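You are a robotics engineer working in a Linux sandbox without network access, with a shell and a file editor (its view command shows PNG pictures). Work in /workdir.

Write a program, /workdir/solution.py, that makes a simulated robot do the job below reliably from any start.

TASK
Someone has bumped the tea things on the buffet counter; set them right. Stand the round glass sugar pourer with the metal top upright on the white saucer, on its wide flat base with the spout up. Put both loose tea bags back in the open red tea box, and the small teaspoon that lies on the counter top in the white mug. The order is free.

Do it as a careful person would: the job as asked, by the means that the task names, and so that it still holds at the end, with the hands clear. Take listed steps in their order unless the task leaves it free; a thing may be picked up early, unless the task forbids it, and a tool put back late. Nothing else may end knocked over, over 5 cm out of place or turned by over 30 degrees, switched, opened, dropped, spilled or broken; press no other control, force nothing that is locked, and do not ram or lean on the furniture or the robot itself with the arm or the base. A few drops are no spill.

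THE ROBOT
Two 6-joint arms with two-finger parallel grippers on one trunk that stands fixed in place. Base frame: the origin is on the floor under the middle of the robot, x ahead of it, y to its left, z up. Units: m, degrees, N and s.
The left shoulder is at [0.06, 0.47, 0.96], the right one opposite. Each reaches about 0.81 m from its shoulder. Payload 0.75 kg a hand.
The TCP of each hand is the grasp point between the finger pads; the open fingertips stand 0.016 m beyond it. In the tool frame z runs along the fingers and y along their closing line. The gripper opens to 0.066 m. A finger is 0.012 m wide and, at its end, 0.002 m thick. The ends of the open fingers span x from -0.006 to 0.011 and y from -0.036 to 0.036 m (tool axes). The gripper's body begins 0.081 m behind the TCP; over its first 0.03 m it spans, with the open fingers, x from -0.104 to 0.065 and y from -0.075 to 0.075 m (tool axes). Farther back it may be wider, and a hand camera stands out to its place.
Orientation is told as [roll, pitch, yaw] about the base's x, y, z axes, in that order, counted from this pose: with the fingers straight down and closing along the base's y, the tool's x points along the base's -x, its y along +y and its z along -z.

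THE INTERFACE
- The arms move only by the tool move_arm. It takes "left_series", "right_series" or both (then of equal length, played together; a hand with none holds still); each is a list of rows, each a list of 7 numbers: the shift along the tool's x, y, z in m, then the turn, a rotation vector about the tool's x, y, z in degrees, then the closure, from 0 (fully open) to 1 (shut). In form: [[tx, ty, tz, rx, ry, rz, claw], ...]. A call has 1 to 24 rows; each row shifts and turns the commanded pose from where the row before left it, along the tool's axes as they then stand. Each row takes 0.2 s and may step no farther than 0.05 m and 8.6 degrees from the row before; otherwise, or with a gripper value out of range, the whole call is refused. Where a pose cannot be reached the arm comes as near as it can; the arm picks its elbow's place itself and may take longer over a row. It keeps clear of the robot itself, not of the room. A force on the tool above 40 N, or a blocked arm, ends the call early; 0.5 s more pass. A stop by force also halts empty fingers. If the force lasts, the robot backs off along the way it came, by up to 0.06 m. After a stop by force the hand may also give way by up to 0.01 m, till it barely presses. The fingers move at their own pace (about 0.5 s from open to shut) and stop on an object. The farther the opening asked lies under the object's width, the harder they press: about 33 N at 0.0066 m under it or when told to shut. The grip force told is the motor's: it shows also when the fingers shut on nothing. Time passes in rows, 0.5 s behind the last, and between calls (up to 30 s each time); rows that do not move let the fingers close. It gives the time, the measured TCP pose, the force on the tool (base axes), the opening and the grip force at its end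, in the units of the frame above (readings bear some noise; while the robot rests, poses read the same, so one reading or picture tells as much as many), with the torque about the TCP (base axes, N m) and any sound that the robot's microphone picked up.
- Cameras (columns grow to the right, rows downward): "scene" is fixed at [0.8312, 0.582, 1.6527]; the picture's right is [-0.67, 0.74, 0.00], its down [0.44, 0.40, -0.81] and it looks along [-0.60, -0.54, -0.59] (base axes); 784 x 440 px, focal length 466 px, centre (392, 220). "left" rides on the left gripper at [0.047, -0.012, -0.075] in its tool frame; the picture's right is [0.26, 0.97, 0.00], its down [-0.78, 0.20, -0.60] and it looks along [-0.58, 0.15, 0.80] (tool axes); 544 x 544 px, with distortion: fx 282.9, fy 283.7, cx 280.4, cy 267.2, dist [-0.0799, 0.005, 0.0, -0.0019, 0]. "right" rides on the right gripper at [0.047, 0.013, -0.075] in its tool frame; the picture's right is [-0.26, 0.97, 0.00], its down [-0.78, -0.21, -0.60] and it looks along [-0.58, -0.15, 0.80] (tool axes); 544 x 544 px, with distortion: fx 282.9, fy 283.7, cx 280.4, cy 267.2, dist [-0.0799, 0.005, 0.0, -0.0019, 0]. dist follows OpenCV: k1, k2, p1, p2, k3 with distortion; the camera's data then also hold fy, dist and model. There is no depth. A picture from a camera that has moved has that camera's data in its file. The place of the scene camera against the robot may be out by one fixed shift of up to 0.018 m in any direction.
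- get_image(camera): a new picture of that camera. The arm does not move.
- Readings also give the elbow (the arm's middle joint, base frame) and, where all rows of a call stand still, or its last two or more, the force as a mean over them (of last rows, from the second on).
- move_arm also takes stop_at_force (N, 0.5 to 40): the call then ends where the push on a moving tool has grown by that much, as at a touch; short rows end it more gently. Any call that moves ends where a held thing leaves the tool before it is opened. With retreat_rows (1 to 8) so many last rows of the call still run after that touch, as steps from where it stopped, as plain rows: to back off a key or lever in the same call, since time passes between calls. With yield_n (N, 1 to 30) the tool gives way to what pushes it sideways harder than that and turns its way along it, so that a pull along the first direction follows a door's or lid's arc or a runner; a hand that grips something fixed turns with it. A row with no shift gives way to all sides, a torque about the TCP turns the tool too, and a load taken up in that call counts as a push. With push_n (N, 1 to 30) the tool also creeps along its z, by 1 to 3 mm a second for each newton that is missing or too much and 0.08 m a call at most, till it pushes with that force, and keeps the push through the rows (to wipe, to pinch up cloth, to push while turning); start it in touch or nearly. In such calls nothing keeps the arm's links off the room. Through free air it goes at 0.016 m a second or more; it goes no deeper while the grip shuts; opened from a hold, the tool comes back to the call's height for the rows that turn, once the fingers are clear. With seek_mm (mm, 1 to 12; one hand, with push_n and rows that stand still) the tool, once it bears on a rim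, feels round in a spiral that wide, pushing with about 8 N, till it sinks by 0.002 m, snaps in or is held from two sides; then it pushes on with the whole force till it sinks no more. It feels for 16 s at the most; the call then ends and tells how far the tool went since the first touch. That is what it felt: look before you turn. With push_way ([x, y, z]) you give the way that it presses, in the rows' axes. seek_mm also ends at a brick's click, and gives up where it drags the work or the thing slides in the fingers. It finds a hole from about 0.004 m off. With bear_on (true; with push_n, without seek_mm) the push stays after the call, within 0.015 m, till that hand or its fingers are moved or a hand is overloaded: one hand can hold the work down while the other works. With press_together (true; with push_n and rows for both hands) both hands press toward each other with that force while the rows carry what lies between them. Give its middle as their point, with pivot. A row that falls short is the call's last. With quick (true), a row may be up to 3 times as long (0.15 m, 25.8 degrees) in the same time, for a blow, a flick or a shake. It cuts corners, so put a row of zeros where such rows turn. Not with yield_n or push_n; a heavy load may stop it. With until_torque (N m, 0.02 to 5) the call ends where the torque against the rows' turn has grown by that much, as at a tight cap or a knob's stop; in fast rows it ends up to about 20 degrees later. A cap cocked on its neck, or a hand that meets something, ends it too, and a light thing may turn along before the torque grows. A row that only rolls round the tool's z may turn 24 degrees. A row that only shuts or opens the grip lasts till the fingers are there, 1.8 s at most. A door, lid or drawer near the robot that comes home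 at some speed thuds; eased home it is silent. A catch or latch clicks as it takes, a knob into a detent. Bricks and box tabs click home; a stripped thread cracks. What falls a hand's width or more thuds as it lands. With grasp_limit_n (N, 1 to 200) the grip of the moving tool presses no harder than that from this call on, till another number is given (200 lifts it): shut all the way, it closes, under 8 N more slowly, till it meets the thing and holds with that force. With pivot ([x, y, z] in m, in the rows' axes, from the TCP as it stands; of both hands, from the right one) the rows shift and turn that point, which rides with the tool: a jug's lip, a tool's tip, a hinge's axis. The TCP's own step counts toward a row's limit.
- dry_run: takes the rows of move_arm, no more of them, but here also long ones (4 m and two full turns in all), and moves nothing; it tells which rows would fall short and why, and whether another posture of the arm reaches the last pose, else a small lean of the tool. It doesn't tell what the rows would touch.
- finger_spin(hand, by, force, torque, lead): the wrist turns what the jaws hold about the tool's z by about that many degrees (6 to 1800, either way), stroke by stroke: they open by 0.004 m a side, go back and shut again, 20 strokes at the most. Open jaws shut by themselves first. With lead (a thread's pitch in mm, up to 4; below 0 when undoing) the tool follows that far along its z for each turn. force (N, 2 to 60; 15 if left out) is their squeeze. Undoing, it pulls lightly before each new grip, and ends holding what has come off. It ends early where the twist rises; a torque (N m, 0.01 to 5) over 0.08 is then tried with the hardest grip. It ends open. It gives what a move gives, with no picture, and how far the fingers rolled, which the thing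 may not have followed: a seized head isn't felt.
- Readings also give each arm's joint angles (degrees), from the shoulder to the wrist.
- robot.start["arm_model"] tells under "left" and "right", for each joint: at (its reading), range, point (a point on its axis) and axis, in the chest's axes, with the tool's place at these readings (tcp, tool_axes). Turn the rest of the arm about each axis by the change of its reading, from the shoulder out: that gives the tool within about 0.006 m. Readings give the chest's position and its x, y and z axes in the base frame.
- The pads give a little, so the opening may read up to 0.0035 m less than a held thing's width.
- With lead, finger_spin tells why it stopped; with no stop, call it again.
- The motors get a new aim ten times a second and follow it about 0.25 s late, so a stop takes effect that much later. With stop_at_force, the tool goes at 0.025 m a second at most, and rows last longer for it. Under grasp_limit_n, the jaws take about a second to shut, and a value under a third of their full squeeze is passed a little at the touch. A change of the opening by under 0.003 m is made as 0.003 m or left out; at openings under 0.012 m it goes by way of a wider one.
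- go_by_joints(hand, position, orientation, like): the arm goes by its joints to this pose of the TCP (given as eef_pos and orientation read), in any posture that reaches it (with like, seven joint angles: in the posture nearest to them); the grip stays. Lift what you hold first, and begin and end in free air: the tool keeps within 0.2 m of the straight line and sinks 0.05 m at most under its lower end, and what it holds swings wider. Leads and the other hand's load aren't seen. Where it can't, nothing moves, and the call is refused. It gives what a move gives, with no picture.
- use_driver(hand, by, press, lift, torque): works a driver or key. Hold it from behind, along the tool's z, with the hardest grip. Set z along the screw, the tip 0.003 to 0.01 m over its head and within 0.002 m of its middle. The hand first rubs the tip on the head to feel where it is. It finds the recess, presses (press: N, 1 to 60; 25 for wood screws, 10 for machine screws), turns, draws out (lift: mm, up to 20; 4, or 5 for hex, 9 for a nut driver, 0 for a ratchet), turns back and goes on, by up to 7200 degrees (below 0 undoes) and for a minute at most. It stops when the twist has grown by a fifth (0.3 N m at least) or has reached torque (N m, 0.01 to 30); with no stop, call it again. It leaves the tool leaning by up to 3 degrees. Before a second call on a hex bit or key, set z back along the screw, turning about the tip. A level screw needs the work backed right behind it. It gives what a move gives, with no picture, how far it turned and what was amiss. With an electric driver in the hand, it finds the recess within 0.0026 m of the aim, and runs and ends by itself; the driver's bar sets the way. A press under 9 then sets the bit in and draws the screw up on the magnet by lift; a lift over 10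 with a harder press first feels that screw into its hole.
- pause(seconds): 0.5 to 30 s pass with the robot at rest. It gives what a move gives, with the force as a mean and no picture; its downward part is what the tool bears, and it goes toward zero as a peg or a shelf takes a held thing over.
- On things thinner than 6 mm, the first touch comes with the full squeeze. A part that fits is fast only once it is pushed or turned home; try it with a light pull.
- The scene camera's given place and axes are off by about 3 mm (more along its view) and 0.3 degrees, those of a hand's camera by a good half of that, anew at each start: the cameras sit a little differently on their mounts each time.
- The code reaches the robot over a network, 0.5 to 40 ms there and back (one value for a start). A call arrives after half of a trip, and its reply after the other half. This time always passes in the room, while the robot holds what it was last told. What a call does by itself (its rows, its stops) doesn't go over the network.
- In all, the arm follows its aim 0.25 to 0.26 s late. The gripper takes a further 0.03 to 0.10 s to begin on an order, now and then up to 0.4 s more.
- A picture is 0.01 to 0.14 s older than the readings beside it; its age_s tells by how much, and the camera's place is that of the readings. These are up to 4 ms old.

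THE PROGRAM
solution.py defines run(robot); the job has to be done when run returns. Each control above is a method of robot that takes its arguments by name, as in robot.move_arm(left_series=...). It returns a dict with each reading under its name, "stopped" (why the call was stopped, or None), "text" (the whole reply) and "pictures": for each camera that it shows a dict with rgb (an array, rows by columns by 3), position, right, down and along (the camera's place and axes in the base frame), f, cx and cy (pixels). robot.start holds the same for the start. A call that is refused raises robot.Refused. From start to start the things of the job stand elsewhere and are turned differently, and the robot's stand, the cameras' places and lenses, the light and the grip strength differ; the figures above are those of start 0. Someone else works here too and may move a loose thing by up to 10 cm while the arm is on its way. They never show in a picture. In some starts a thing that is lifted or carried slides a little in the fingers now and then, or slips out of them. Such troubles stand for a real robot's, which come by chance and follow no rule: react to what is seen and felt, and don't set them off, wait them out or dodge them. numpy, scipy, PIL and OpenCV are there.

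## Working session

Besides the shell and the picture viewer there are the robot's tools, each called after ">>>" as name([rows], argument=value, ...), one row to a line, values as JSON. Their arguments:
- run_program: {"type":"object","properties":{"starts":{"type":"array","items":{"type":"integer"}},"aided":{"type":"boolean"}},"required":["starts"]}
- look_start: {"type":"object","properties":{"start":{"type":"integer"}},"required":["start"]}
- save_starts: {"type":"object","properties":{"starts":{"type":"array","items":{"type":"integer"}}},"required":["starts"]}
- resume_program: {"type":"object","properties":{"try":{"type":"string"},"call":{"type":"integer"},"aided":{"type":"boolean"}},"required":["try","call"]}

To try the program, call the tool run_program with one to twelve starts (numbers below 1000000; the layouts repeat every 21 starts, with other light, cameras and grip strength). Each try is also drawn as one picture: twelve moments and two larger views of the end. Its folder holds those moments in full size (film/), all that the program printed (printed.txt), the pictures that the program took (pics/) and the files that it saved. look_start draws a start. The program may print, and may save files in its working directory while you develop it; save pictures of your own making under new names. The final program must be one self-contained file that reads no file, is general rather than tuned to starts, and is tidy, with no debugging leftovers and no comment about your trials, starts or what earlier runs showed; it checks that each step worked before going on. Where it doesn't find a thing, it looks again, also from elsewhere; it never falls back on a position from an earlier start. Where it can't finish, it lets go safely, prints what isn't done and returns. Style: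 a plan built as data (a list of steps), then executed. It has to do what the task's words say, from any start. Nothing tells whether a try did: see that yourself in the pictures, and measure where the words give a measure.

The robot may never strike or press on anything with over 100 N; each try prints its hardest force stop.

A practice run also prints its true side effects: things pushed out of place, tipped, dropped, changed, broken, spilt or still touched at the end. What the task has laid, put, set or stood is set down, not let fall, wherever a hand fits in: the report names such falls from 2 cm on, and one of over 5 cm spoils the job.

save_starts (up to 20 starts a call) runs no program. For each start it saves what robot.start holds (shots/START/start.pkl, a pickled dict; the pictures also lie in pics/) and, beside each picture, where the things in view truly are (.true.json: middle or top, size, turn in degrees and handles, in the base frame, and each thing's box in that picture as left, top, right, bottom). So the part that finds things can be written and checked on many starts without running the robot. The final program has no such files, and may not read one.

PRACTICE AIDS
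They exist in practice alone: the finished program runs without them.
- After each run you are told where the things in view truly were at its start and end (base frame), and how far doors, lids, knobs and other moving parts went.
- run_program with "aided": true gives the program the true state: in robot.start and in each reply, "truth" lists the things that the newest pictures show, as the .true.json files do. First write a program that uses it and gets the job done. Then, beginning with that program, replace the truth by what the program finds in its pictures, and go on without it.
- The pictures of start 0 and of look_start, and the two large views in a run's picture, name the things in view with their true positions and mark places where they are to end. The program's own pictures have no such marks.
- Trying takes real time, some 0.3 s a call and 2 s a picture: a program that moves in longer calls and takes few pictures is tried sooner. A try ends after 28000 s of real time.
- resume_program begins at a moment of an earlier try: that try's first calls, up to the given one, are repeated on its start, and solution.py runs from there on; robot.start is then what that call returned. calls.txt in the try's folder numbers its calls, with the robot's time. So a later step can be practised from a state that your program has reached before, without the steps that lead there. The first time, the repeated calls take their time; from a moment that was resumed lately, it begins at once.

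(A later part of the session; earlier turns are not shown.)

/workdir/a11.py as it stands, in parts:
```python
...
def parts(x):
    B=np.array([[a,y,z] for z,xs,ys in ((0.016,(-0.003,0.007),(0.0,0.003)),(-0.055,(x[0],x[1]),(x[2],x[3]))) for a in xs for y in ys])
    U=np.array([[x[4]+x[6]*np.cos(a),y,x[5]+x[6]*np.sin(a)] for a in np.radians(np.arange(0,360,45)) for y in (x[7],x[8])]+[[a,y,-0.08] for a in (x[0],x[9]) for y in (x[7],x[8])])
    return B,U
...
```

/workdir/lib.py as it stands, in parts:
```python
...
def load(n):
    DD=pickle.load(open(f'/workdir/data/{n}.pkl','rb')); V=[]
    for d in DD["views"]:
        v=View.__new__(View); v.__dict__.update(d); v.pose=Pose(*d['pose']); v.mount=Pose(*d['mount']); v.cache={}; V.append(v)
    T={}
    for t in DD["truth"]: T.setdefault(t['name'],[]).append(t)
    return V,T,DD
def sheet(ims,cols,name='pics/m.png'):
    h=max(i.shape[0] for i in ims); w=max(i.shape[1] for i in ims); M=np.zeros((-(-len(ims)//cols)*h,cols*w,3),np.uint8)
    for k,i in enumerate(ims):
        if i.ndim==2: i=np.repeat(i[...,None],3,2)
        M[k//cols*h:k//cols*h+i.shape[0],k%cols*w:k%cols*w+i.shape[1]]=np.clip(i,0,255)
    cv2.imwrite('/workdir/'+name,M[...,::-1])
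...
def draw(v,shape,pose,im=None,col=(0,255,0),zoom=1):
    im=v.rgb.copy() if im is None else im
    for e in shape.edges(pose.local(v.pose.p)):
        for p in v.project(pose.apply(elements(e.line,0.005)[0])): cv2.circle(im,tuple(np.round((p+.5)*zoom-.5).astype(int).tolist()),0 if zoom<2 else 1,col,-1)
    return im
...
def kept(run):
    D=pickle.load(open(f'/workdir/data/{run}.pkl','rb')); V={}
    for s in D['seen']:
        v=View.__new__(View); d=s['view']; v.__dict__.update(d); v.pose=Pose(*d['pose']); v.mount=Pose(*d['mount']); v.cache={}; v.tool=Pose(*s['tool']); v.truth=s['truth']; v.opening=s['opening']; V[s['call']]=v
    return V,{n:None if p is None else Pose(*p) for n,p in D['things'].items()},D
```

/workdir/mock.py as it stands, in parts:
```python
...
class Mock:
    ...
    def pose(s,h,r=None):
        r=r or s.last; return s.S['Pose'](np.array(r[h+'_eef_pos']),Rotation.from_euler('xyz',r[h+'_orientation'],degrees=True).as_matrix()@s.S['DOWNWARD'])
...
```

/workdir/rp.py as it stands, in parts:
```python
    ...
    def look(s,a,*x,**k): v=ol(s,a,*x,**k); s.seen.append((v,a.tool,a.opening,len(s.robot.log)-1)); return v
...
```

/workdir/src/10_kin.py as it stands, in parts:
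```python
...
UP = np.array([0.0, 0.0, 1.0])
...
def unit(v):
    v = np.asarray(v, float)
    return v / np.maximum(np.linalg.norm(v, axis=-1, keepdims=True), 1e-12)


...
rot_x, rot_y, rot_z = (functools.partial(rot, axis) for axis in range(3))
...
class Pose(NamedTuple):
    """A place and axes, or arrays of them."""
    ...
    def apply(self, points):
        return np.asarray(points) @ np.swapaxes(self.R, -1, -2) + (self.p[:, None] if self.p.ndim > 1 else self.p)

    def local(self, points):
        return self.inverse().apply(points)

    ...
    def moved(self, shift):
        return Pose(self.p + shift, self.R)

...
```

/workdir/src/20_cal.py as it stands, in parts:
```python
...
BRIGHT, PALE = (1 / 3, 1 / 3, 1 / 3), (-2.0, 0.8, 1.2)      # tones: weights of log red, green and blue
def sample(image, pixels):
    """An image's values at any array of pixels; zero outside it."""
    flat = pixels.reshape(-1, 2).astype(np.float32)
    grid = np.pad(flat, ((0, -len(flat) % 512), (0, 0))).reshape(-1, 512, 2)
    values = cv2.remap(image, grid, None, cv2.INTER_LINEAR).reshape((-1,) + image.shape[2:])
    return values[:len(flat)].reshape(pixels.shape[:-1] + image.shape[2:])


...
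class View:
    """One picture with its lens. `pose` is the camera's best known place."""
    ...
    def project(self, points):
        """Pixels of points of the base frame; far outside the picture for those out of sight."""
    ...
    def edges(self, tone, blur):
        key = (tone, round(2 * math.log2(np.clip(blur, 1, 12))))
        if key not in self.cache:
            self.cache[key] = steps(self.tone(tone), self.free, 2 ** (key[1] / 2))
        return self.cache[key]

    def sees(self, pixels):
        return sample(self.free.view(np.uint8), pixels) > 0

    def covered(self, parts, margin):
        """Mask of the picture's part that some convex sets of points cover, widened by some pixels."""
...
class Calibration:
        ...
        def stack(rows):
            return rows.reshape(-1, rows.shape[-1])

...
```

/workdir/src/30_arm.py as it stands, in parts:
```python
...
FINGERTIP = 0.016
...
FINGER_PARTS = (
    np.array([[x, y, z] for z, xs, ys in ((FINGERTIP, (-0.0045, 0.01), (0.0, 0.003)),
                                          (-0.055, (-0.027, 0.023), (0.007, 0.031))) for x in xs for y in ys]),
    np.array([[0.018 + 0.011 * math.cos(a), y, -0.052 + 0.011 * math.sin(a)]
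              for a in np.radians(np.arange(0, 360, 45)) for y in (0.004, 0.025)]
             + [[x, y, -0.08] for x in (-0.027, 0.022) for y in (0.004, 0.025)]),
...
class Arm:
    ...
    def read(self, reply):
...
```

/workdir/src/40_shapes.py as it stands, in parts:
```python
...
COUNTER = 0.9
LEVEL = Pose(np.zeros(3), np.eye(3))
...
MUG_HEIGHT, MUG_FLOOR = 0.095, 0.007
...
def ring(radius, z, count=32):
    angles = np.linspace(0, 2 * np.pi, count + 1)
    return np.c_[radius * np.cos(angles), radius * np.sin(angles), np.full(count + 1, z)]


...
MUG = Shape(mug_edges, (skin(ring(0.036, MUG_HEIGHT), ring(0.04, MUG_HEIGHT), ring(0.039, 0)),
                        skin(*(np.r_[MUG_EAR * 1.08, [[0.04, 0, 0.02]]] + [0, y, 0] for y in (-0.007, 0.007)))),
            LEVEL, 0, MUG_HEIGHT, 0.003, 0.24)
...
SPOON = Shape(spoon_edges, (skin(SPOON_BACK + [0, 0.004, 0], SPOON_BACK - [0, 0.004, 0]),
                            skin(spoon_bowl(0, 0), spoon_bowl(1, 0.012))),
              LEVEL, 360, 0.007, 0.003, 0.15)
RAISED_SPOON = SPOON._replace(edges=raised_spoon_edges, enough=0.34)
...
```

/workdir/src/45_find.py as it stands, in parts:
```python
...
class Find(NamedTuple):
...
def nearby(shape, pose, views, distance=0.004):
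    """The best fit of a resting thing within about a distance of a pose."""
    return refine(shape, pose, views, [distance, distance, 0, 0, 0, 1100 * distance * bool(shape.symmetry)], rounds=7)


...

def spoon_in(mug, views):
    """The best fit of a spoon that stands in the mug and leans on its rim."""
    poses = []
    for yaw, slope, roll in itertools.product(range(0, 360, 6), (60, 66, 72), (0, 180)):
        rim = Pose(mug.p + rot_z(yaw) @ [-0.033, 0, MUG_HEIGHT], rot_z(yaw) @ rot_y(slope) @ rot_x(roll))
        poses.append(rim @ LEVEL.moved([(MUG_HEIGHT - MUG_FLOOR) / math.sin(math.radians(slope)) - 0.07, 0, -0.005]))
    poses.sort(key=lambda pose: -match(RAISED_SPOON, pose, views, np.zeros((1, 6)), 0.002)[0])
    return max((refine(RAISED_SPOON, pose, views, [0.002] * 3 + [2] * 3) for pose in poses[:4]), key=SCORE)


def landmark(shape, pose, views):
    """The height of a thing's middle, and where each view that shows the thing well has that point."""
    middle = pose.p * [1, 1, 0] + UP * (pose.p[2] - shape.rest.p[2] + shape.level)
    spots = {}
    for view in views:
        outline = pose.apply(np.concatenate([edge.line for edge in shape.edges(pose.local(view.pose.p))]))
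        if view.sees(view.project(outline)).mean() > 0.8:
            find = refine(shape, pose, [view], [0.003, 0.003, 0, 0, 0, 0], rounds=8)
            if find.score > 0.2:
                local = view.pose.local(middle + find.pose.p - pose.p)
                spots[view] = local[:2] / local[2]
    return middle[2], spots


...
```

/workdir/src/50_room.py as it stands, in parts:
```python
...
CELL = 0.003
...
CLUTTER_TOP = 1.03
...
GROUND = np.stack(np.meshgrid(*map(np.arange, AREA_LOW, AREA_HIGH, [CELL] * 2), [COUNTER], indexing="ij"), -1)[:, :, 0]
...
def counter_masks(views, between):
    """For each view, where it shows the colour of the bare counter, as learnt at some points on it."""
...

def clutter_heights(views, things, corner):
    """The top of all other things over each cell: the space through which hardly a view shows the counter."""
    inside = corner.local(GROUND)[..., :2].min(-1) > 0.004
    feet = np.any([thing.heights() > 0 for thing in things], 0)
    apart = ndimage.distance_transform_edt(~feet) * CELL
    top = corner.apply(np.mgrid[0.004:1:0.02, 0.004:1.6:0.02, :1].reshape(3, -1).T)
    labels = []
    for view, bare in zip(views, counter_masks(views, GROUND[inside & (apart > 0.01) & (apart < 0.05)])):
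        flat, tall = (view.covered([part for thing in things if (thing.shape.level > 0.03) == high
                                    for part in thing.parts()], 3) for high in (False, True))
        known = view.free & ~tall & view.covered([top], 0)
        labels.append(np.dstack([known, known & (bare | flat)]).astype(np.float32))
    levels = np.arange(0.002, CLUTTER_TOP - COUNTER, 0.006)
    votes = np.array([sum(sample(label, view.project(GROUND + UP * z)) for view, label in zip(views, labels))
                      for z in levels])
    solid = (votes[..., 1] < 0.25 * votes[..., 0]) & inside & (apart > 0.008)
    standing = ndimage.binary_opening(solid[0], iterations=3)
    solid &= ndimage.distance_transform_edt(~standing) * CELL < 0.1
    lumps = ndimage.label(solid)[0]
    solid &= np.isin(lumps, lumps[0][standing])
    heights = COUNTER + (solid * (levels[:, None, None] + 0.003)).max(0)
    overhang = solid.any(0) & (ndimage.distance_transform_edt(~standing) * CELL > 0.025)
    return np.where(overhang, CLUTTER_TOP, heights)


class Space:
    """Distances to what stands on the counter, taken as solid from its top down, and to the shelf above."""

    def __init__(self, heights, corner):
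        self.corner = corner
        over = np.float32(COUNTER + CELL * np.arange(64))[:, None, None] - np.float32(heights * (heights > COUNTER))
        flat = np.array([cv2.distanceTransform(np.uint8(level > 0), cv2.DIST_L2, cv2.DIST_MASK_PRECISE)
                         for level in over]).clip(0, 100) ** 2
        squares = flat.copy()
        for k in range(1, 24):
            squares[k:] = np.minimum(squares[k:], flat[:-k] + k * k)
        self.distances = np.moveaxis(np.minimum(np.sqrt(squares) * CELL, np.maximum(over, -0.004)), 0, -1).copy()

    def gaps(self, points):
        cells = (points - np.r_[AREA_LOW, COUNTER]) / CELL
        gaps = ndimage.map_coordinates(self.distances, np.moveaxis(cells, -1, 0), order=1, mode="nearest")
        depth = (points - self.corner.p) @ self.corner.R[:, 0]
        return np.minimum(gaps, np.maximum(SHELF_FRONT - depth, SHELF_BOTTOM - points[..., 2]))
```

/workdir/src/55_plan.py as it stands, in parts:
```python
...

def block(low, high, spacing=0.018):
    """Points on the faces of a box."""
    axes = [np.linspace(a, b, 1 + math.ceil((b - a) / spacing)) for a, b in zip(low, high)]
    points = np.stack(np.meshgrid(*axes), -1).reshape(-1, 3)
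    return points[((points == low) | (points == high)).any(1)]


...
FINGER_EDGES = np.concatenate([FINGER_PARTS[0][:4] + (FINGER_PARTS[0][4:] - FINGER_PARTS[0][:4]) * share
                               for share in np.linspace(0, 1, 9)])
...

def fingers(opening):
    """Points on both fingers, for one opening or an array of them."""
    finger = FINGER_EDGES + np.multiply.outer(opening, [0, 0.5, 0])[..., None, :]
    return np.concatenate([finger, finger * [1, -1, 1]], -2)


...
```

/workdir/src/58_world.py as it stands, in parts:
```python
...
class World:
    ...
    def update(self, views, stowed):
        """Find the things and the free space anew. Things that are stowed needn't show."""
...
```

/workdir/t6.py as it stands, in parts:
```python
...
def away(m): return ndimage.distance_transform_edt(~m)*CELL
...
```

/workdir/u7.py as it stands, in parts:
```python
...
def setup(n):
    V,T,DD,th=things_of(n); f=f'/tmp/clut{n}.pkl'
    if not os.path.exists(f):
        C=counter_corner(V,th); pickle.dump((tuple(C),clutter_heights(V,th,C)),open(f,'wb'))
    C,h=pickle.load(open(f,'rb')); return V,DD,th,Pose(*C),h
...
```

View /workdir/pics/m.png

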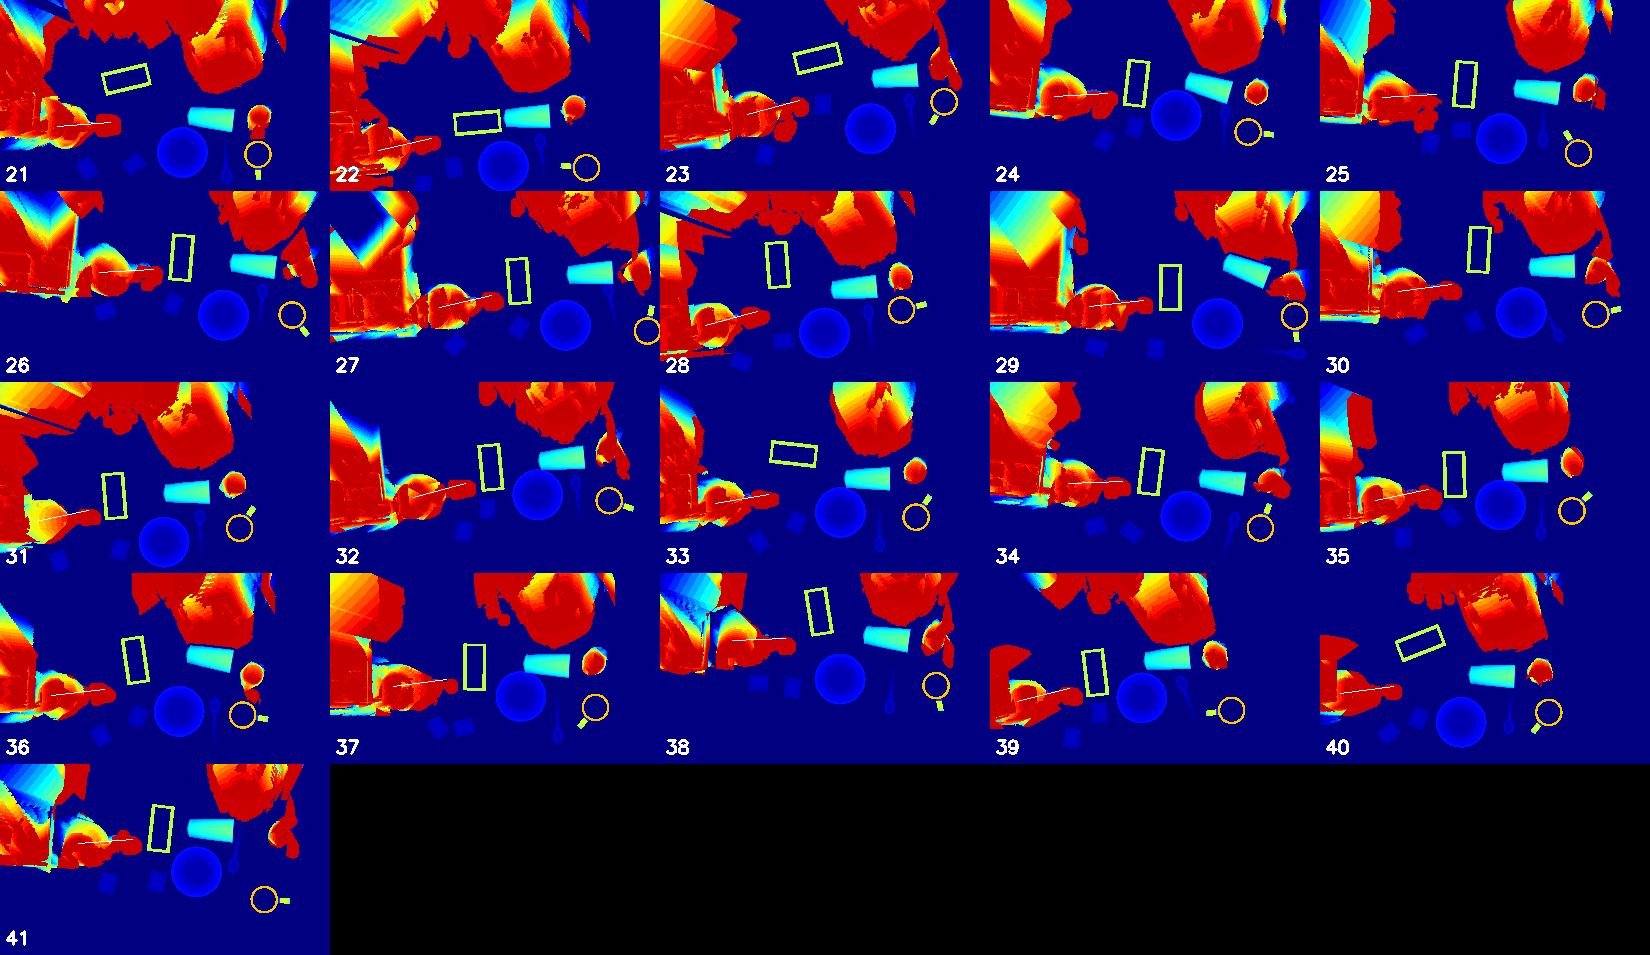

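```bash
cd /workdir && cp -r src src_old3 && python3 - <<'E'
import re
def sub(f,a,b):
    s=open(f).read(); assert s.count(a)==1,(f,a,s.count(a)); open(f,'w').write(s.replace(a,b))
open('ed.py','w').write('''def sub(f,a,b):
    f='/workdir/src/'+f+'.py' if not f.endswith('.py') else f
    s=open(f).read(); assert s.count(a)==1,(f,a,s.count(a)); open(f,'w').write(s.replace(a,b))
def between(f,a,b,new):
    f='/workdir/src/'+f+'.py' if not f.endswith('.py') else f
    s=open(f).read(); assert s.count(a)==1,(f,a,s.count(a)); i=s.index(a); j=s.index(b,i+1) if b else len(s); open(f,'w').write(s[:i]+new+s[j:])
''')
from ed import *
between('50_room','def clutter_heights','class Space','''def away(cells):
    """How far each cell of the ground is from some cells."""
    return ndimage.distance_transform_edt(~cells) * CELL


def clutter_heights(views, things, corner):
    """The top of all other things over each cell: the space through which hardly a view shows the counter."""
    inside = corner.local(GROUND)[..., :2].min(-1) > 0.004
    apart = away(np.any([ndimage.binary_fill_holes(thing.heights() > 0) for thing in things], 0))
    top = corner.apply(np.mgrid[0.004:1:0.02, 0.004:1.6:0.02, :1].reshape(3, -1).T)
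    labels = []
    for view, bare in zip(views, counter_masks(views, GROUND[inside & (apart > 0.01) & (apart < 0.05)])):
        flat, tall = (view.covered([part for thing in things if (thing.shape.level > 0.03) == high
                                    for part in thing.parts()], 3) for high in (False, True))
        known = view.free & ~tall & view.covered([top], 0)
        labels.append(np.dstack([known, known & (bare | flat)]).astype(np.float32))
    levels = np.arange(0.002, CLUTTER_TOP - COUNTER, 0.006)
    votes = np.array([sum(sample(label, view.project(GROUND + UP * z)) for view, label in zip(views, labels))
                      for z in levels])
    solid, sure = (votes[..., 1] < 0.25 * votes[..., 0]) & inside & (apart > 0.008), votes[..., 0] > 3.5
    standing = ndimage.binary_opening(solid[0], iterations=3)
    solid &= away(standing) < np.where(sure, 0.15, 0.1)
    lumps = ndimage.label(solid)[0]
    solid &= np.isin(lumps, lumps[0][standing])
    heights = COUNTER + (solid * (levels[:, None, None] + 0.003)).max(0)
    # Thin handles show only in part, so they count as higher and wider than they look.
    tall = heights > COUNTER + 0.04
    handles = (solid & sure)[levels > 0.04].any(0) & (away(away(~tall) > 0.028) > 0.04) & (away(standing) > 0.05)
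    return np.where(tall & (away(standing) > 0.025) | (away(handles) < 0.018) & (apart > 0.008), CLUTTER_TOP, heights)


''')
between('55_plan','def block','def fingers','''def block(low, high, spacing=0.009):
    """Points on the faces of a box, but for the one at its lowest z."""
    axes = [np.linspace(a, b, 1 + math.ceil((b - a) / spacing)) for a, b in zip(low, high)]
    points = np.stack(np.meshgrid(*axes), -1).reshape(-1, 3)
    return points[(points == low)[:, :2].any(1) | (points == high).any(1)]


PALM = np.concatenate([block((-0.026, -0.076, -0.1), (0.026, 0.076, -0.074)),            # rail
                       block((0.04, -0.027, -0.099), (0.067, 0.027, -0.07), 0.01),       # camera
                       block((-0.127, -0.026, -0.155), (-0.055, 0.026, -0.098), 0.015),  # bracket
                       *(ring(0.04, z, 12) for z in (-0.125, -0.155, -0.185, -0.215, -0.24))])
FINGER_SKIN = np.concatenate([FINGER_PARTS[0][:4] + (FINGER_PARTS[0][4:] - FINGER_PARTS[0][:4]) * share
                              for share in np.linspace(0, 1.125, 10)])
FINGER_SKIN = np.r_[FINGER_SKIN, np.linspace(FINGER_SKIN[9::4], FINGER_SKIN[11::4], 5)[1:-1].reshape(-1, 3)]
PAD = np.array([0.002, 0.0, FINGERTIP])


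''')
sub('55_plan','finger = FINGER_EDGES','finger = FINGER_SKIN')
E
grep -n FINGER_EDGES src/*.py; python3 -c "
from lib import *
print(PALM.shape,FINGER_SKIN.shape,FINGER_SKIN[36:40],FINGER_SKIN[-3:])"; cat keep.py; sed -n 1,203p src/20_cal.py
```

```text
(513, 3) (64, 3) [[-0.0298  0.0079 -0.0639]
 [-0.0298  0.0345 -0.0639]
 [ 0.0246  0.0079 -0.0639]
 [ 0.0246  0.0345 -0.0639]] [[ 0.01    0.0275 -0.0461]
 [ 0.0105  0.031  -0.055 ]
 [ 0.011   0.0345 -0.0639]]
"""keep.py RUN..: replay and store the close views with calibrated poses -> data/RUN.pkl"""
import sys,pickle,rp,numpy as np
for run in sys.argv[1:]:
    S,job,log=rp.replay(run); out=[]
    for v,tool,op,call in job.seen:
        d={k:x for k,x in v.__dict__.items() if k!='cache'}; d['pose']=tuple(v.pose); d['mount']=tuple(v.mount)
        out.append(dict(view=d,tool=tuple(tool),opening=op,call=call,truth=log[call][2].get('truth')))
    pickle.dump(dict(seen=out,things={n:None if t.pose is None else tuple(t.pose) for n,t in job.things.items()},corner=tuple(job.corner),clutter=job.clutter),open(f'data/{run}.pkl','wb'))
# ---------------------------------------------------------------- cameras

BRIGHT, PALE = (1 / 3, 1 / 3, 1 / 3), (-2.0, 0.8, 1.2)      # tones: weights of log red, green and blue


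def sample(image, pixels):
    """An image's values at any array of pixels; zero outside it."""
    flat = pixels.reshape(-1, 2).astype(np.float32)
    grid = np.pad(flat, ((0, -len(flat) % 512), (0, 0))).reshape(-1, 512, 2)
    values = cv2.remap(image, grid, None, cv2.INTER_LINEAR).reshape((-1,) + image.shape[2:])
    return values[:len(flat)].reshape(pixels.shape[:-1] + image.shape[2:])


def steps(image, valid, blur):
    """Direction and strength (0 to 1) of an image's edges, without those of the border of its valid part."""
    valid = valid.astype(np.float32)
    smooth = cv2.GaussianBlur(image * valid, (0, 0), blur) / (cv2.GaussianBlur(valid, (0, 0), blur) + 1e-6)
    rise = np.stack(np.gradient(smooth)[::-1], -1) * (2.5 * blur)
    return rise * (valid / (np.linalg.norm(rise, axis=-1) + 0.15))[..., None]


class View:
    """One picture with its lens. `pose` is the camera's best known place."""

    def __init__(self, picture):
        self.rgb = np.ascontiguousarray(picture["rgb"])
        self.focal = np.array([picture["f"], picture.get("fy", picture["f"])], float)
        self.centre = np.array([picture["cx"], picture["cy"]], float)
        self.dist = np.array(picture.get("dist", np.zeros(5)), float)
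        axes = np.array([picture["right"], picture["down"], picture["along"]], float).T
        self.pose = Pose(np.array(picture["position"], float), Rotation.from_matrix(axes).as_matrix())
        self.free = np.ones(self.rgb.shape[:2], bool)
        self.cache = {}

    def project(self, points):
        """Pixels of points of the base frame; far outside the picture for those out of sight."""
        local = self.pose.local(points)
        depth = np.maximum(local[..., 2], 1e-4)
        x, y = local[..., 0] / depth, local[..., 1] / depth
        k1, k2, p1, p2, k3 = self.dist
        r2 = np.minimum(x * x + y * y, 3.0)
        gain = 1 + r2 * (k1 + r2 * (k2 + r2 * k3))
        u = x * gain + 2 * p1 * x * y + p2 * (r2 + 2 * x * x)
        v = y * gain + p1 * (r2 + 2 * y * y) + 2 * p2 * x * y
        pixels = np.stack([u, v], -1) * self.focal + self.centre
        return np.where((r2 < 3.0)[..., None], pixels, -1000.0)

    def tone(self, weights):
        return np.log(self.rgb + np.float32(6)) @ np.float32(weights)

    def edges(self, tone, blur):
        key = (tone, round(2 * math.log2(np.clip(blur, 1, 12))))
        if key not in self.cache:
            self.cache[key] = steps(self.tone(tone), self.free, 2 ** (key[1] / 2))
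        return self.cache[key]

    def sees(self, pixels):
        return sample(self.free.view(np.uint8), pixels) > 0

    def covered(self, parts, margin):
        """Mask of the picture's part that some convex sets of points cover, widened by some pixels."""
        mask = np.zeros(self.free.shape, np.uint8)
        for points in parts:
            pixels = self.project(points)
            pixels = pixels[pixels[:, 0] > -900].astype(np.int32)
            if len(pixels):
                cv2.fillConvexPoly(mask, cv2.convexHull(pixels), 1)
        return cv2.dilate(mask, cv2.getStructuringElement(cv2.MORPH_ELLIPSE, (2 * margin + 1,) * 2)) > 0

    def straighten(self, pixels):
        """Pixels as undistorted x/z and y/z of the camera's frame."""
        matrix = np.array([[self.focal[0], 0, self.centre[0]], [0, self.focal[1], self.centre[1]], [0, 0, 1]])
        pixels = np.asarray(pixels, float).reshape(-1, 1, 2)
        return cv2.undistortPointsIter(pixels, matrix, self.dist, None, None, (3, 20, 1e-8)).reshape(-1, 2)


class Calibration:
    """Finds each arm's joint offsets and its camera's seat by a bundle adjustment of the hand pictures."""

    OFFSET_SPREAD = np.r_[np.radians([1.2, 0.7, 0.7, 4.0, 2.5, 4.0]), [0.002] * 3, np.radians([0.25] * 3)]
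    VIEW_SPREAD = np.r_[[0.0004] * 3, np.radians([0.08] * 3)]

    def __init__(self, chains):
        self.chains = chains
        self.errors = {side: np.zeros(12) for side in chains}
        self.sift = cv2.SIFT_create(nfeatures=1500, contrastThreshold=0.015)
        self.views, self.features, self.pairs = [], [], []
        self.landmarks = []

    def joint_offsets(self, side):
        return np.degrees(self.errors[side][:6])

    def camera(self, view):
        """The camera's pose for a hand view, and its derivative by the arm's twelve errors."""
        error = self.errors[view.side]
        tool, axes, points = self.chains[view.side].links(view.joints + np.degrees(error[:6]))
        pose = tool @ Pose(view.mount.p + error[6:9], turn(error[9:]) @ view.mount.R)
        slope = np.zeros((6, 12))
        slope[:3, :6], slope[3:, :6] = np.cross(axes, pose.p - points).T, axes.T
        slope[:3, 6:9] = slope[3:, 9:] = tool.R
        return pose, slope

    def add(self, view):
        grey = cv2.cvtColor(view.rgb, cv2.COLOR_RGB2GRAY)
        keys, marks = self.sift.detectAndCompute(grey, view.free.astype(np.uint8))
        if len(keys) < 20:
            return
        spots = view.straighten([key.pt for key in keys])
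        marks = np.sqrt(marks / marks.sum(1, keepdims=True))
        for other, (other_spots, other_marks) in enumerate(self.features):
            likeness = marks @ other_marks.T
            best = likeness.argmax(1)
            second, first = np.partition(likeness, -2, axis=1)[:, -2:].T
            mine = np.flatnonzero((1 - first < 0.6 * (1 - second)) & (likeness.argmax(0)[best] == np.arange(len(best))))
            if len(mine) < 14:
                continue
            inliers = cv2.findEssentialMat(spots[mine], other_spots[best[mine]], np.eye(3), cv2.RANSAC, 0.999,
                                           1.0 / view.focal[0])[1]
            if inliers is not None and inliers.sum() >= 14:
                self.pairs += [((len(self.views), i), (other, best[i])) for i in mine[inliers.ravel() > 0]]
        self.views.append(view)
        self.features.append((spots, marks))

    def sightings(self):
        """For all matched features: index of the view, index of the point, place in the picture."""
        group = {}
        for a, b in self.pairs:
            merged = group.get(a, {a}) | group.get(b, {b})
            if len({view for view, _ in merged}) == len(merged):
                group.update(dict.fromkeys(merged, merged))
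        tracks = sorted({tuple(sorted(track)) for track in group.values()})
        rows = [(view, k, *self.features[view][0][i]) for k, track in enumerate(tracks) for view, i in track]
        rows += [(self.views.index(view), k, *spot) for k, (_, spots) in enumerate(self.landmarks, len(tracks))
                 for view, spot in spots.items()]
        rows = np.array(rows).reshape(-1, 4)
        heights = np.r_[np.zeros(len(tracks)), [height for height, _ in self.landmarks]]
        return rows[:, 0].astype(int), rows[:, 1].astype(int), rows[:, 2:], heights

    def solve(self):
        """Adjust the errors and the views' poses; returns the number of well matched features of each arm."""
        seen_in, point_of, spots, heights = self.sightings()
        if len(spots) < 100:
            return dict.fromkeys(self.chains, 0)
        count, sides, focal = len(self.views), list(self.chains), self.views[0].focal[0]
        weight = 1 / np.r_[np.tile(self.OFFSET_SPREAD, len(sides)), np.tile(self.VIEW_SPREAD, count)] ** 2
        state = np.r_[np.concatenate([self.errors[side] for side in sides]), np.zeros(6 * count)]
        shared = 12 * len(sides)

        def total(values, index):
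            sums = np.zeros((index.max() + 1,) + values.shape[1:])
            np.add.at(sums, index, values)
            return sums

        def place_views():
            slopes = np.zeros((count, 6, len(state)))
            for k, side in enumerate(sides):
                self.errors[side] = state[12 * k:12 * k + 12].copy()
            for k, view in enumerate(self.views):
                first = 12 * sides.index(view.side)
                pose, slopes[k, :, first:first + 12] = self.camera(view)
                slopes[k, :, shared + 6 * k:shared + 6 * k + 6] = np.eye(6)
                own = state[shared + 6 * k:shared + 6 * k + 6]
                view.pose = Pose(pose.p + own[:3], turn(own[3:]) @ pose.R)
            return (np.array([v.pose.p for v in self.views])[seen_in],
                    np.array([v.pose.R for v in self.views])[seen_in], slopes.reshape(6 * count, -1))

        def stack(rows):
            return rows.reshape(-1, rows.shape[-1])

        known = heights > 0
        trust = np.ones(len(spots))
        for scale in np.r_[np.geomspace(5 if self.landmarks else 30, 0.6, 12), [0.6] * 4]:
            eyes, axes, slopes = place_views()
            rays = unit(np.einsum("nij,nj->ni", axes, np.c_[spots, np.ones(len(spots))]))
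            across = (np.eye(3) - rays[:, :, None] * rays[:, None, :]) * (trust + 1e-3)[:, None, None]
            points = np.linalg.solve(total(across, point_of) + 1e-9 * np.eye(3),
                                     total(across @ eyes[:, :, None], point_of))[:, :, 0]
            reach = points[point_of] - eyes
            local = np.einsum("nji,nj->ni", axes, reach)
            depth = np.maximum(local[:, 2], 0.05)
            expected = local[:, :2] / depth[:, None]
            miss = (expected - spots) * focal
            trust = (local[:, 2] > 0.05) / (1 + (miss ** 2).sum(1) / scale ** 2)
            by_local = np.concatenate([np.broadcast_to(np.eye(2), (len(spots), 2, 2)), -expected[:, :, None]], 2)
            root = np.sqrt(trust) / scale * np.where(known[point_of], 1.5, 0.6)
            by_point = by_local @ axes.transpose(0, 2, 1) * (root * focal / depth)[:, None, None]
            by_view = np.zeros((len(spots), 2, count, 6))
            by_view[np.arange(len(spots)), :, seen_in] = np.concatenate(
                [-by_point, np.cross(by_point, reach[:, None, :])], 2)
            rest = np.concatenate([by_view.reshape(len(spots), 2, -1), (miss * root[:, None])[:, :, None]], 2)
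            by_height = (known[:, None] * UP / 0.001)[:, None, :]
            off_height = np.zeros((len(points), 1, rest.shape[2]))
            off_height[:, 0, -1] = by_height[:, 0, 2] * (points[:, 2] - heights)
            back, lift = by_point.transpose(0, 2, 1), by_height.transpose(0, 2, 1)
            absorbed = np.linalg.solve(total(back @ by_point, point_of) + lift @ by_height + 1e-3 * np.eye(3),
                                       total(back @ rest, point_of) + lift @ off_height)
            rest = np.r_[stack(rest - by_point @ absorbed[point_of]), stack(off_height - by_height @ absorbed)]
            normal = rest.T @ rest
            state -= np.linalg.solve(slopes.T @ normal[:-1, :-1] @ slopes + np.diag(weight),
                                     slopes.T @ normal[:-1, -1] + weight * state)
        place_views()
        side_of = np.array([view.side for view in self.views])[seen_in]
        return {side: int((trust[side_of == side] > 0.4).sum()) for side in sides}
```

```bash
cd /workdir && sed -i 's/job.things/job.world.things/; s/job.corner/job.world.corner/; s/job.clutter/job.world.clutter/' keep.py && export OMP_NUM_THREADS=1 OPENBLAS_NUM_THREADS=1 && (python3 keep.py 021_start56 021_start42 > /tmp/k1.txt 2>&1 & python3 keep.py 021_start58 021_start45 > /tmp/k2.txt 2>&1; wait); cat /tmp/k1.txt /tmp/k2.txt; ls -la data | grep 0[12][0-9]_
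```

```text
Not done: put the teaspoon in the mug (the teaspoon is not to be seen).
-rw-r--r--  1 agent agent  74290560 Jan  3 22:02 021_start42.pkl
-rw-r--r--  1 agent agent  73103695 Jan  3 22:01 021_start45.pkl
-rw-r--r--  1 agent agent 175178912 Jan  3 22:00 021_start56.pkl
-rw-r--r--  1 agent agent 140758291 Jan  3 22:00 021_start58.pkl
```

```bash
cd /workdir && cat > t7.py <<'E'
from lib import *
ims=[]
for run,at in (('021_start42',122),('021_start45',114),('021_start56',175),('021_start58',258)):
    V,T,D=kept(run); calls=sorted(V)
    # surveys: 7 left then 7 right consecutive
    sv=[calls[i:i+14] for i in range(len(calls)-13) if ''.join(V[c].side[0] for c in calls[i:i+14])=='l'*7+'r'*7 and calls[i+13]-calls[i]<40]
    mug=T['mug']
    for s in sv:
        vs=[V[c] for c in s]; m=nearby(MUG,mug,vs).pose; t0=time.time(); f=spoon_in(m,vs); print(run,'survey',s[0],'in' if s[0]>at else 'empty',round(f.score,3),round(time.time()-t0))
        for v in vs: v.cache.clear()
    for c in [c for c in calls if at-4<=c<=at]:
        v=V[c]; m=nearby(MUG,mug,[v]).pose; f=spoon_in(m,[v]); print('   close',c,round(f.score,3))
        im=draw(v,RAISED_SPOON,f.pose); u=v.project(m.p+UP*.08).astype(int); ims.append(cv2.resize(np.pad(im,((200,200),(200,200),(0,0)))[u[1]+50:u[1]+350,u[0]+50:u[0]+350],None,fx=1.5,fy=1.5))
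sheet(ims,3)
E
python3 t7.py
```

```text
021_start42 survey 4 empty 0.089 2
021_start42 survey 158 in 0.132 2
   close 122 0.549
021_start45 survey 4 empty 0.13 2
021_start45 survey 148 in 0.203 2
   close 110 0.544
   close 114 0.529
021_start56 survey 4 empty 0.114 2
021_start56 survey 118 empty 0.108 2
021_start56 survey 180 in 0.159 2
021_start56 survey 252 in 0.192 2
021_start56 survey 317 in 0.162 2
021_start56 survey 351 in 0.182 2
021_start56 survey 385 in 0.178 2
   close 173 0.262
   close 175 0.287
021_start58 survey 4 empty 0.154 2
021_start58 survey 92 empty 0.098 2
021_start58 survey 173 empty 0.142 2
021_start58 survey 284 in 0.123 2
021_start58 survey 361 in 0.163 2
   close 258 0.343
```

View /workdir/pics/m.png

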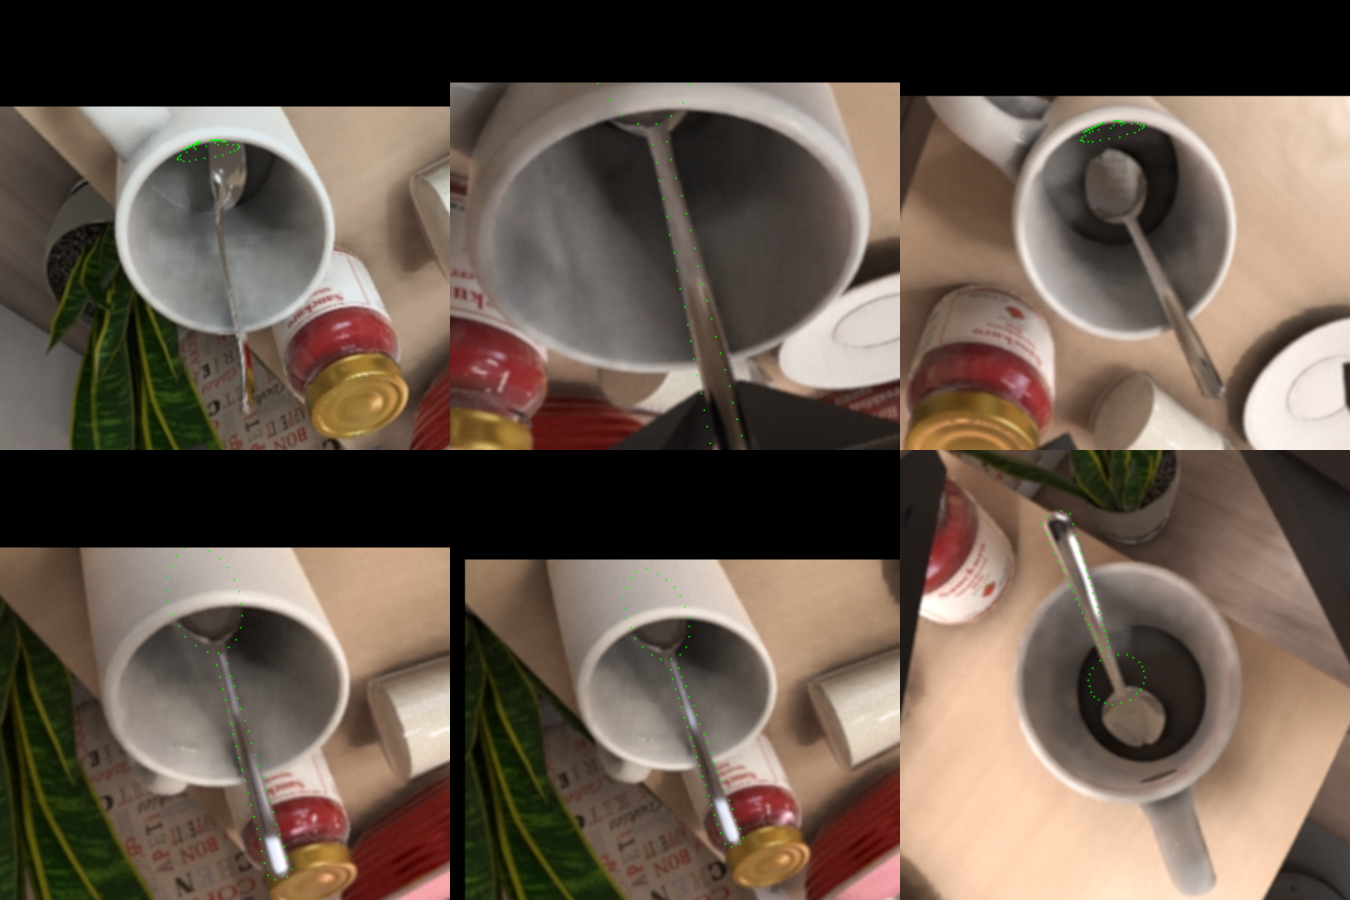

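```bash
cd /workdir && cat > t8.py <<'E'
from lib import *
out=[]
for run,at in (('021_start42',122),('021_start45',114),('021_start56',173),('021_start58',258)):
    V,T,D=kept(run)
    for c,v in V.items():
        m=T['mug']; rim=m.apply(ring(.04,.095)); d=v.pose.p-rim.mean(0)
        if v.sees(v.project(rim)).mean()>.9 and np.linalg.norm(d)<.3 and unit(d)[2]>.55 and not at-8<c<at:
            f=nearby(MUG,m,[v]); v.cache={}; dd=dict(v.__dict__); dd.update(pose=tuple(v.pose),mount=None,tool=None,truth=None); out.append((run[-2:],c,c>=at,dd,tuple(f.pose)))
for n in range(121,142):
    V,T,DD=load(n); import u7; m=[t for t in u7.setup(n)[2] if t.name=='mug'][0].pose; m=Pose(*m)
    for c,v in enumerate(V):
        rim=m.apply(ring(.04,.095)); d=v.pose.p-rim.mean(0)
        if v.sees(v.project(rim)).mean()>.9 and np.linalg.norm(d)<.25 and unit(d)[2]>.6:
            f=nearby(MUG,m,[v]); v.cache={}; dd=dict(v.__dict__); dd.update(pose=tuple(v.pose),mount=None); out.append((n,c,False,dd,tuple(f.pose)))
pickle.dump(out,open('/tmp/mugs.pkl','wb')); print(len(out),sum(o[2] for o in out))
E
python3 t8.py; python3 - <<'E'
import sys; sys.path.insert(0,'/workdir')
from ed import *
between('45_find','def spoon_in','def landmark','''def spoon_in(mug, view):
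    """The spoon as it leans in the mug, from the clearest straight edge that runs over the rim to the inside."""
    yaws, skews = np.mgrid[0:360:1.5, -48:49:3].reshape(2, -1)
    crossings = Pose(mug.p + rot_z(yaws) @ [-0.036, 0, MUG_HEIGHT], rot_z(yaws + skews))
    pixels = view.project(crossings.apply(np.linspace([-0.004, 0, 0], [0.028, 0, 0], 24)))
    along = unit(pixels[:, -1:] - pixels[:, :1])
    rise = sample(view.edges(BRIGHT, 1), pixels)
    across = rise[..., 0] * along[..., 1] - rise[..., 1] * along[..., 0]
    scores = np.percentile(np.abs(across) - np.abs((rise * along).sum(-1)), 30, axis=1)
    leaning = Pose(crossings.p[scores.argmax()], rot_z(yaws[scores.argmax()]) @ rot_y(66))
    return Find(scores.max(), leaning @ LEVEL.moved([0.026, 0, -0.005]))


''')
E
cat > t9.py <<'E'
from lib import *
R=[]
for run,c,lab,d,m in pickle.load(open('/tmp/mugs.pkl','rb')):
    v=View.__new__(View); v.__dict__.update(d); v.pose=Pose(*d['pose']); m=Pose(*m); f=spoon_in(m,v); dd=v.pose.p-m.p-UP*.095
    im=draw(v,SPOON,f.pose); u=v.project(m.p+UP*.095).astype(int); im=np.pad(im,((200,200),(200,200),(0,0)))[u[1]+80:u[1]+320,u[0]+80:u[0]+320].copy(); cv2.putText(im,'%s %d %d %.2f'%(run,c,lab,f.score),(3,15),0,.5,(0,255,0),1)
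    R.append((lab,f.score,np.linalg.norm(dd),im))
print('in',sorted((round(r[1],2),round(r[2],2)) for r in R if r[0])); print('empty',sorted(round(r[1],2) for r in R if not r[0])[::-1])
sheet([r[3] for r in sorted([r for r in R if r[0]],key=lambda r:r[1])[:12]]+[r[3] for r in sorted([r for r in R if not r[0]],key=lambda r:-r[1])[:6]],6)
E
python3 t9.py | sed 's/np.float64//g'
```

```text
31 12
in [((0.37), (0.18)), ((0.41), (0.24)), ((0.43), (0.27)), ((0.44), (0.26)), ((0.48), (0.27)), ((0.54), (0.16)), ((0.54), (0.22)), ((0.54), (0.28)), ((0.55), (0.17)), ((0.59), (0.28)), ((0.62), (0.18)), ((0.66), (0.28))]
empty [(0.48), (0.43), (0.41), (0.4), (0.39), (0.36), (0.36), (0.36), (0.36), (0.35), (0.34), (0.3), (0.28), (0.27), (0.27), (0.25), (0.21), (0.19), (0.16)]
```

View /workdir/pics/m.png

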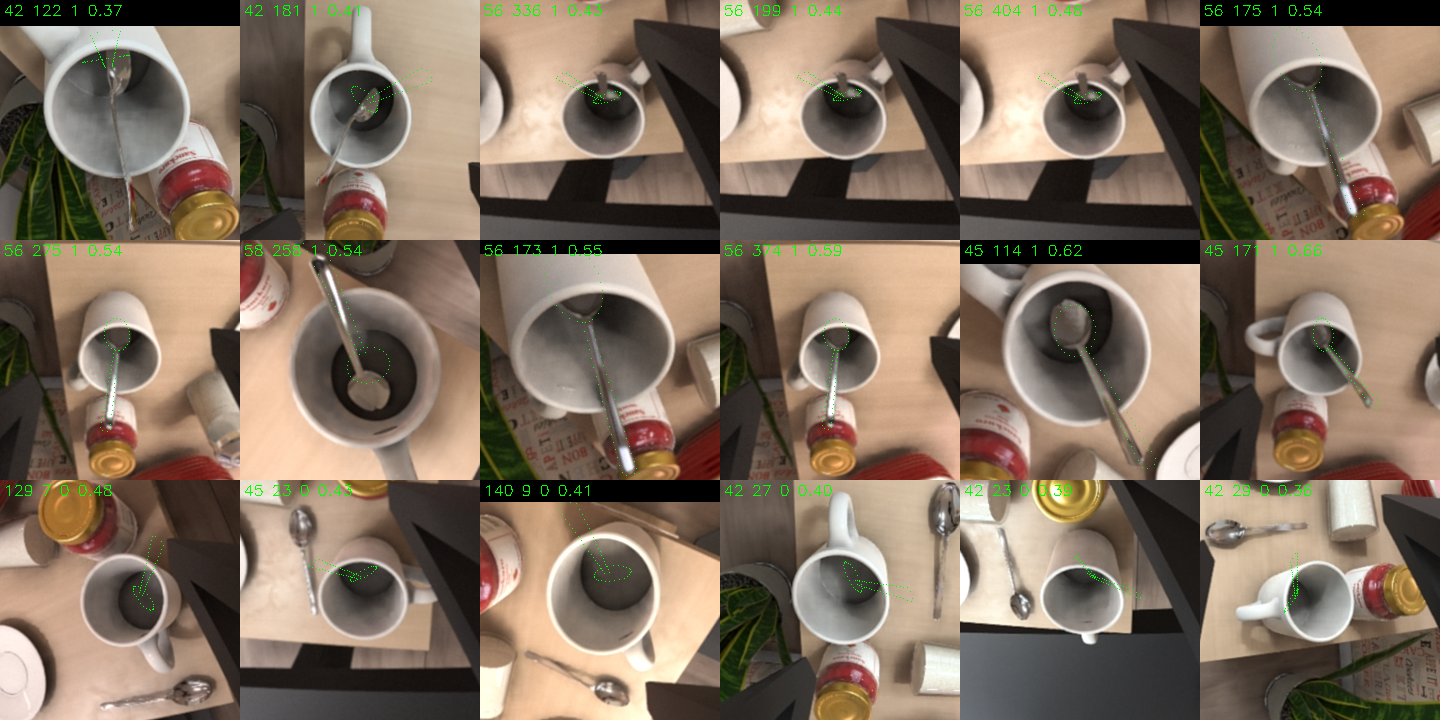

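```bash
cd /workdir && for v in "0.016 0.028 48 30" "0.02 0.03 39 30" "0.02 0.03 39 40" "0.016 0.034 30 35"; do set -- $v; sed -i -E "s/np.linspace\(\[-[0-9.]+, 0, 0\], \[[0-9.]+, 0, 0\], [0-9]+\)/np.linspace([-$1, 0, 0], [$2, 0, 0], 30)/; s/0:360:1.5, -[0-9]+:[0-9]+:[0-9]/0:360:1.5, -$3:$(($3+1)):2/; s/\.sum\(-1\)\), [0-9]+, axis=1\)/.sum(-1)), $4, axis=1)/" src/45_find.py; echo $v; python3 t9.py | sed 's/np.float64//g; s/[()]//g'; done
```

```text
0.016 0.028 48 30
in [0.26, 0.26, 0.27, 0.27, 0.27, 0.27, 0.28, 0.24, 0.37, 0.18, 0.55, 0.17, 0.58, 0.22, 0.6, 0.18, 0.6, 0.28, 0.62, 0.28, 0.63, 0.28, 0.66, 0.16]
empty [0.27, 0.26, 0.25, 0.24, 0.24, 0.23, 0.22, 0.21, 0.19, 0.18, 0.18, 0.18, 0.18, 0.18, 0.17, 0.17, 0.17, 0.17, 0.14]
0.02 0.03 39 30
in [0.25, 0.26, 0.26, 0.27, 0.29, 0.24, 0.29, 0.27, 0.37, 0.18, 0.56, 0.17, 0.6, 0.16, 0.6, 0.22, 0.62, 0.18, 0.62, 0.28, 0.62, 0.28, 0.63, 0.28]
empty [0.24, 0.24, 0.23, 0.21, 0.2, 0.2, 0.19, 0.18, 0.18, 0.18, 0.16, 0.16, 0.16, 0.16, 0.15, 0.13, 0.12, 0.12, 0.1]
0.02 0.03 39 40
in [0.31, 0.24, 0.32, 0.26, 0.33, 0.27, 0.37, 0.27, 0.4, 0.18, 0.6, 0.17, 0.6, 0.22, 0.63, 0.28, 0.64, 0.18, 0.65, 0.28, 0.66, 0.16, 0.69, 0.28]
empty [0.39, 0.37, 0.34, 0.31, 0.27, 0.26, 0.24, 0.23, 0.22, 0.21, 0.21, 0.21, 0.2, 0.19, 0.19, 0.19, 0.17, 0.17, 0.15]
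0.016 0.034 30 35
in [0.28, 0.27, 0.31, 0.26, 0.31, 0.27, 0.34, 0.24, 0.36, 0.18, 0.55, 0.17, 0.58, 0.22, 0.59, 0.28, 0.6, 0.28, 0.64, 0.18, 0.64, 0.28, 0.68, 0.16]
empty [0.3, 0.25, 0.23, 0.22, 0.22, 0.21, 0.21, 0.2, 0.2, 0.19, 0.19, 0.18, 0.17, 0.17, 0.16, 0.15, 0.13, 0.11, 0.09]
```

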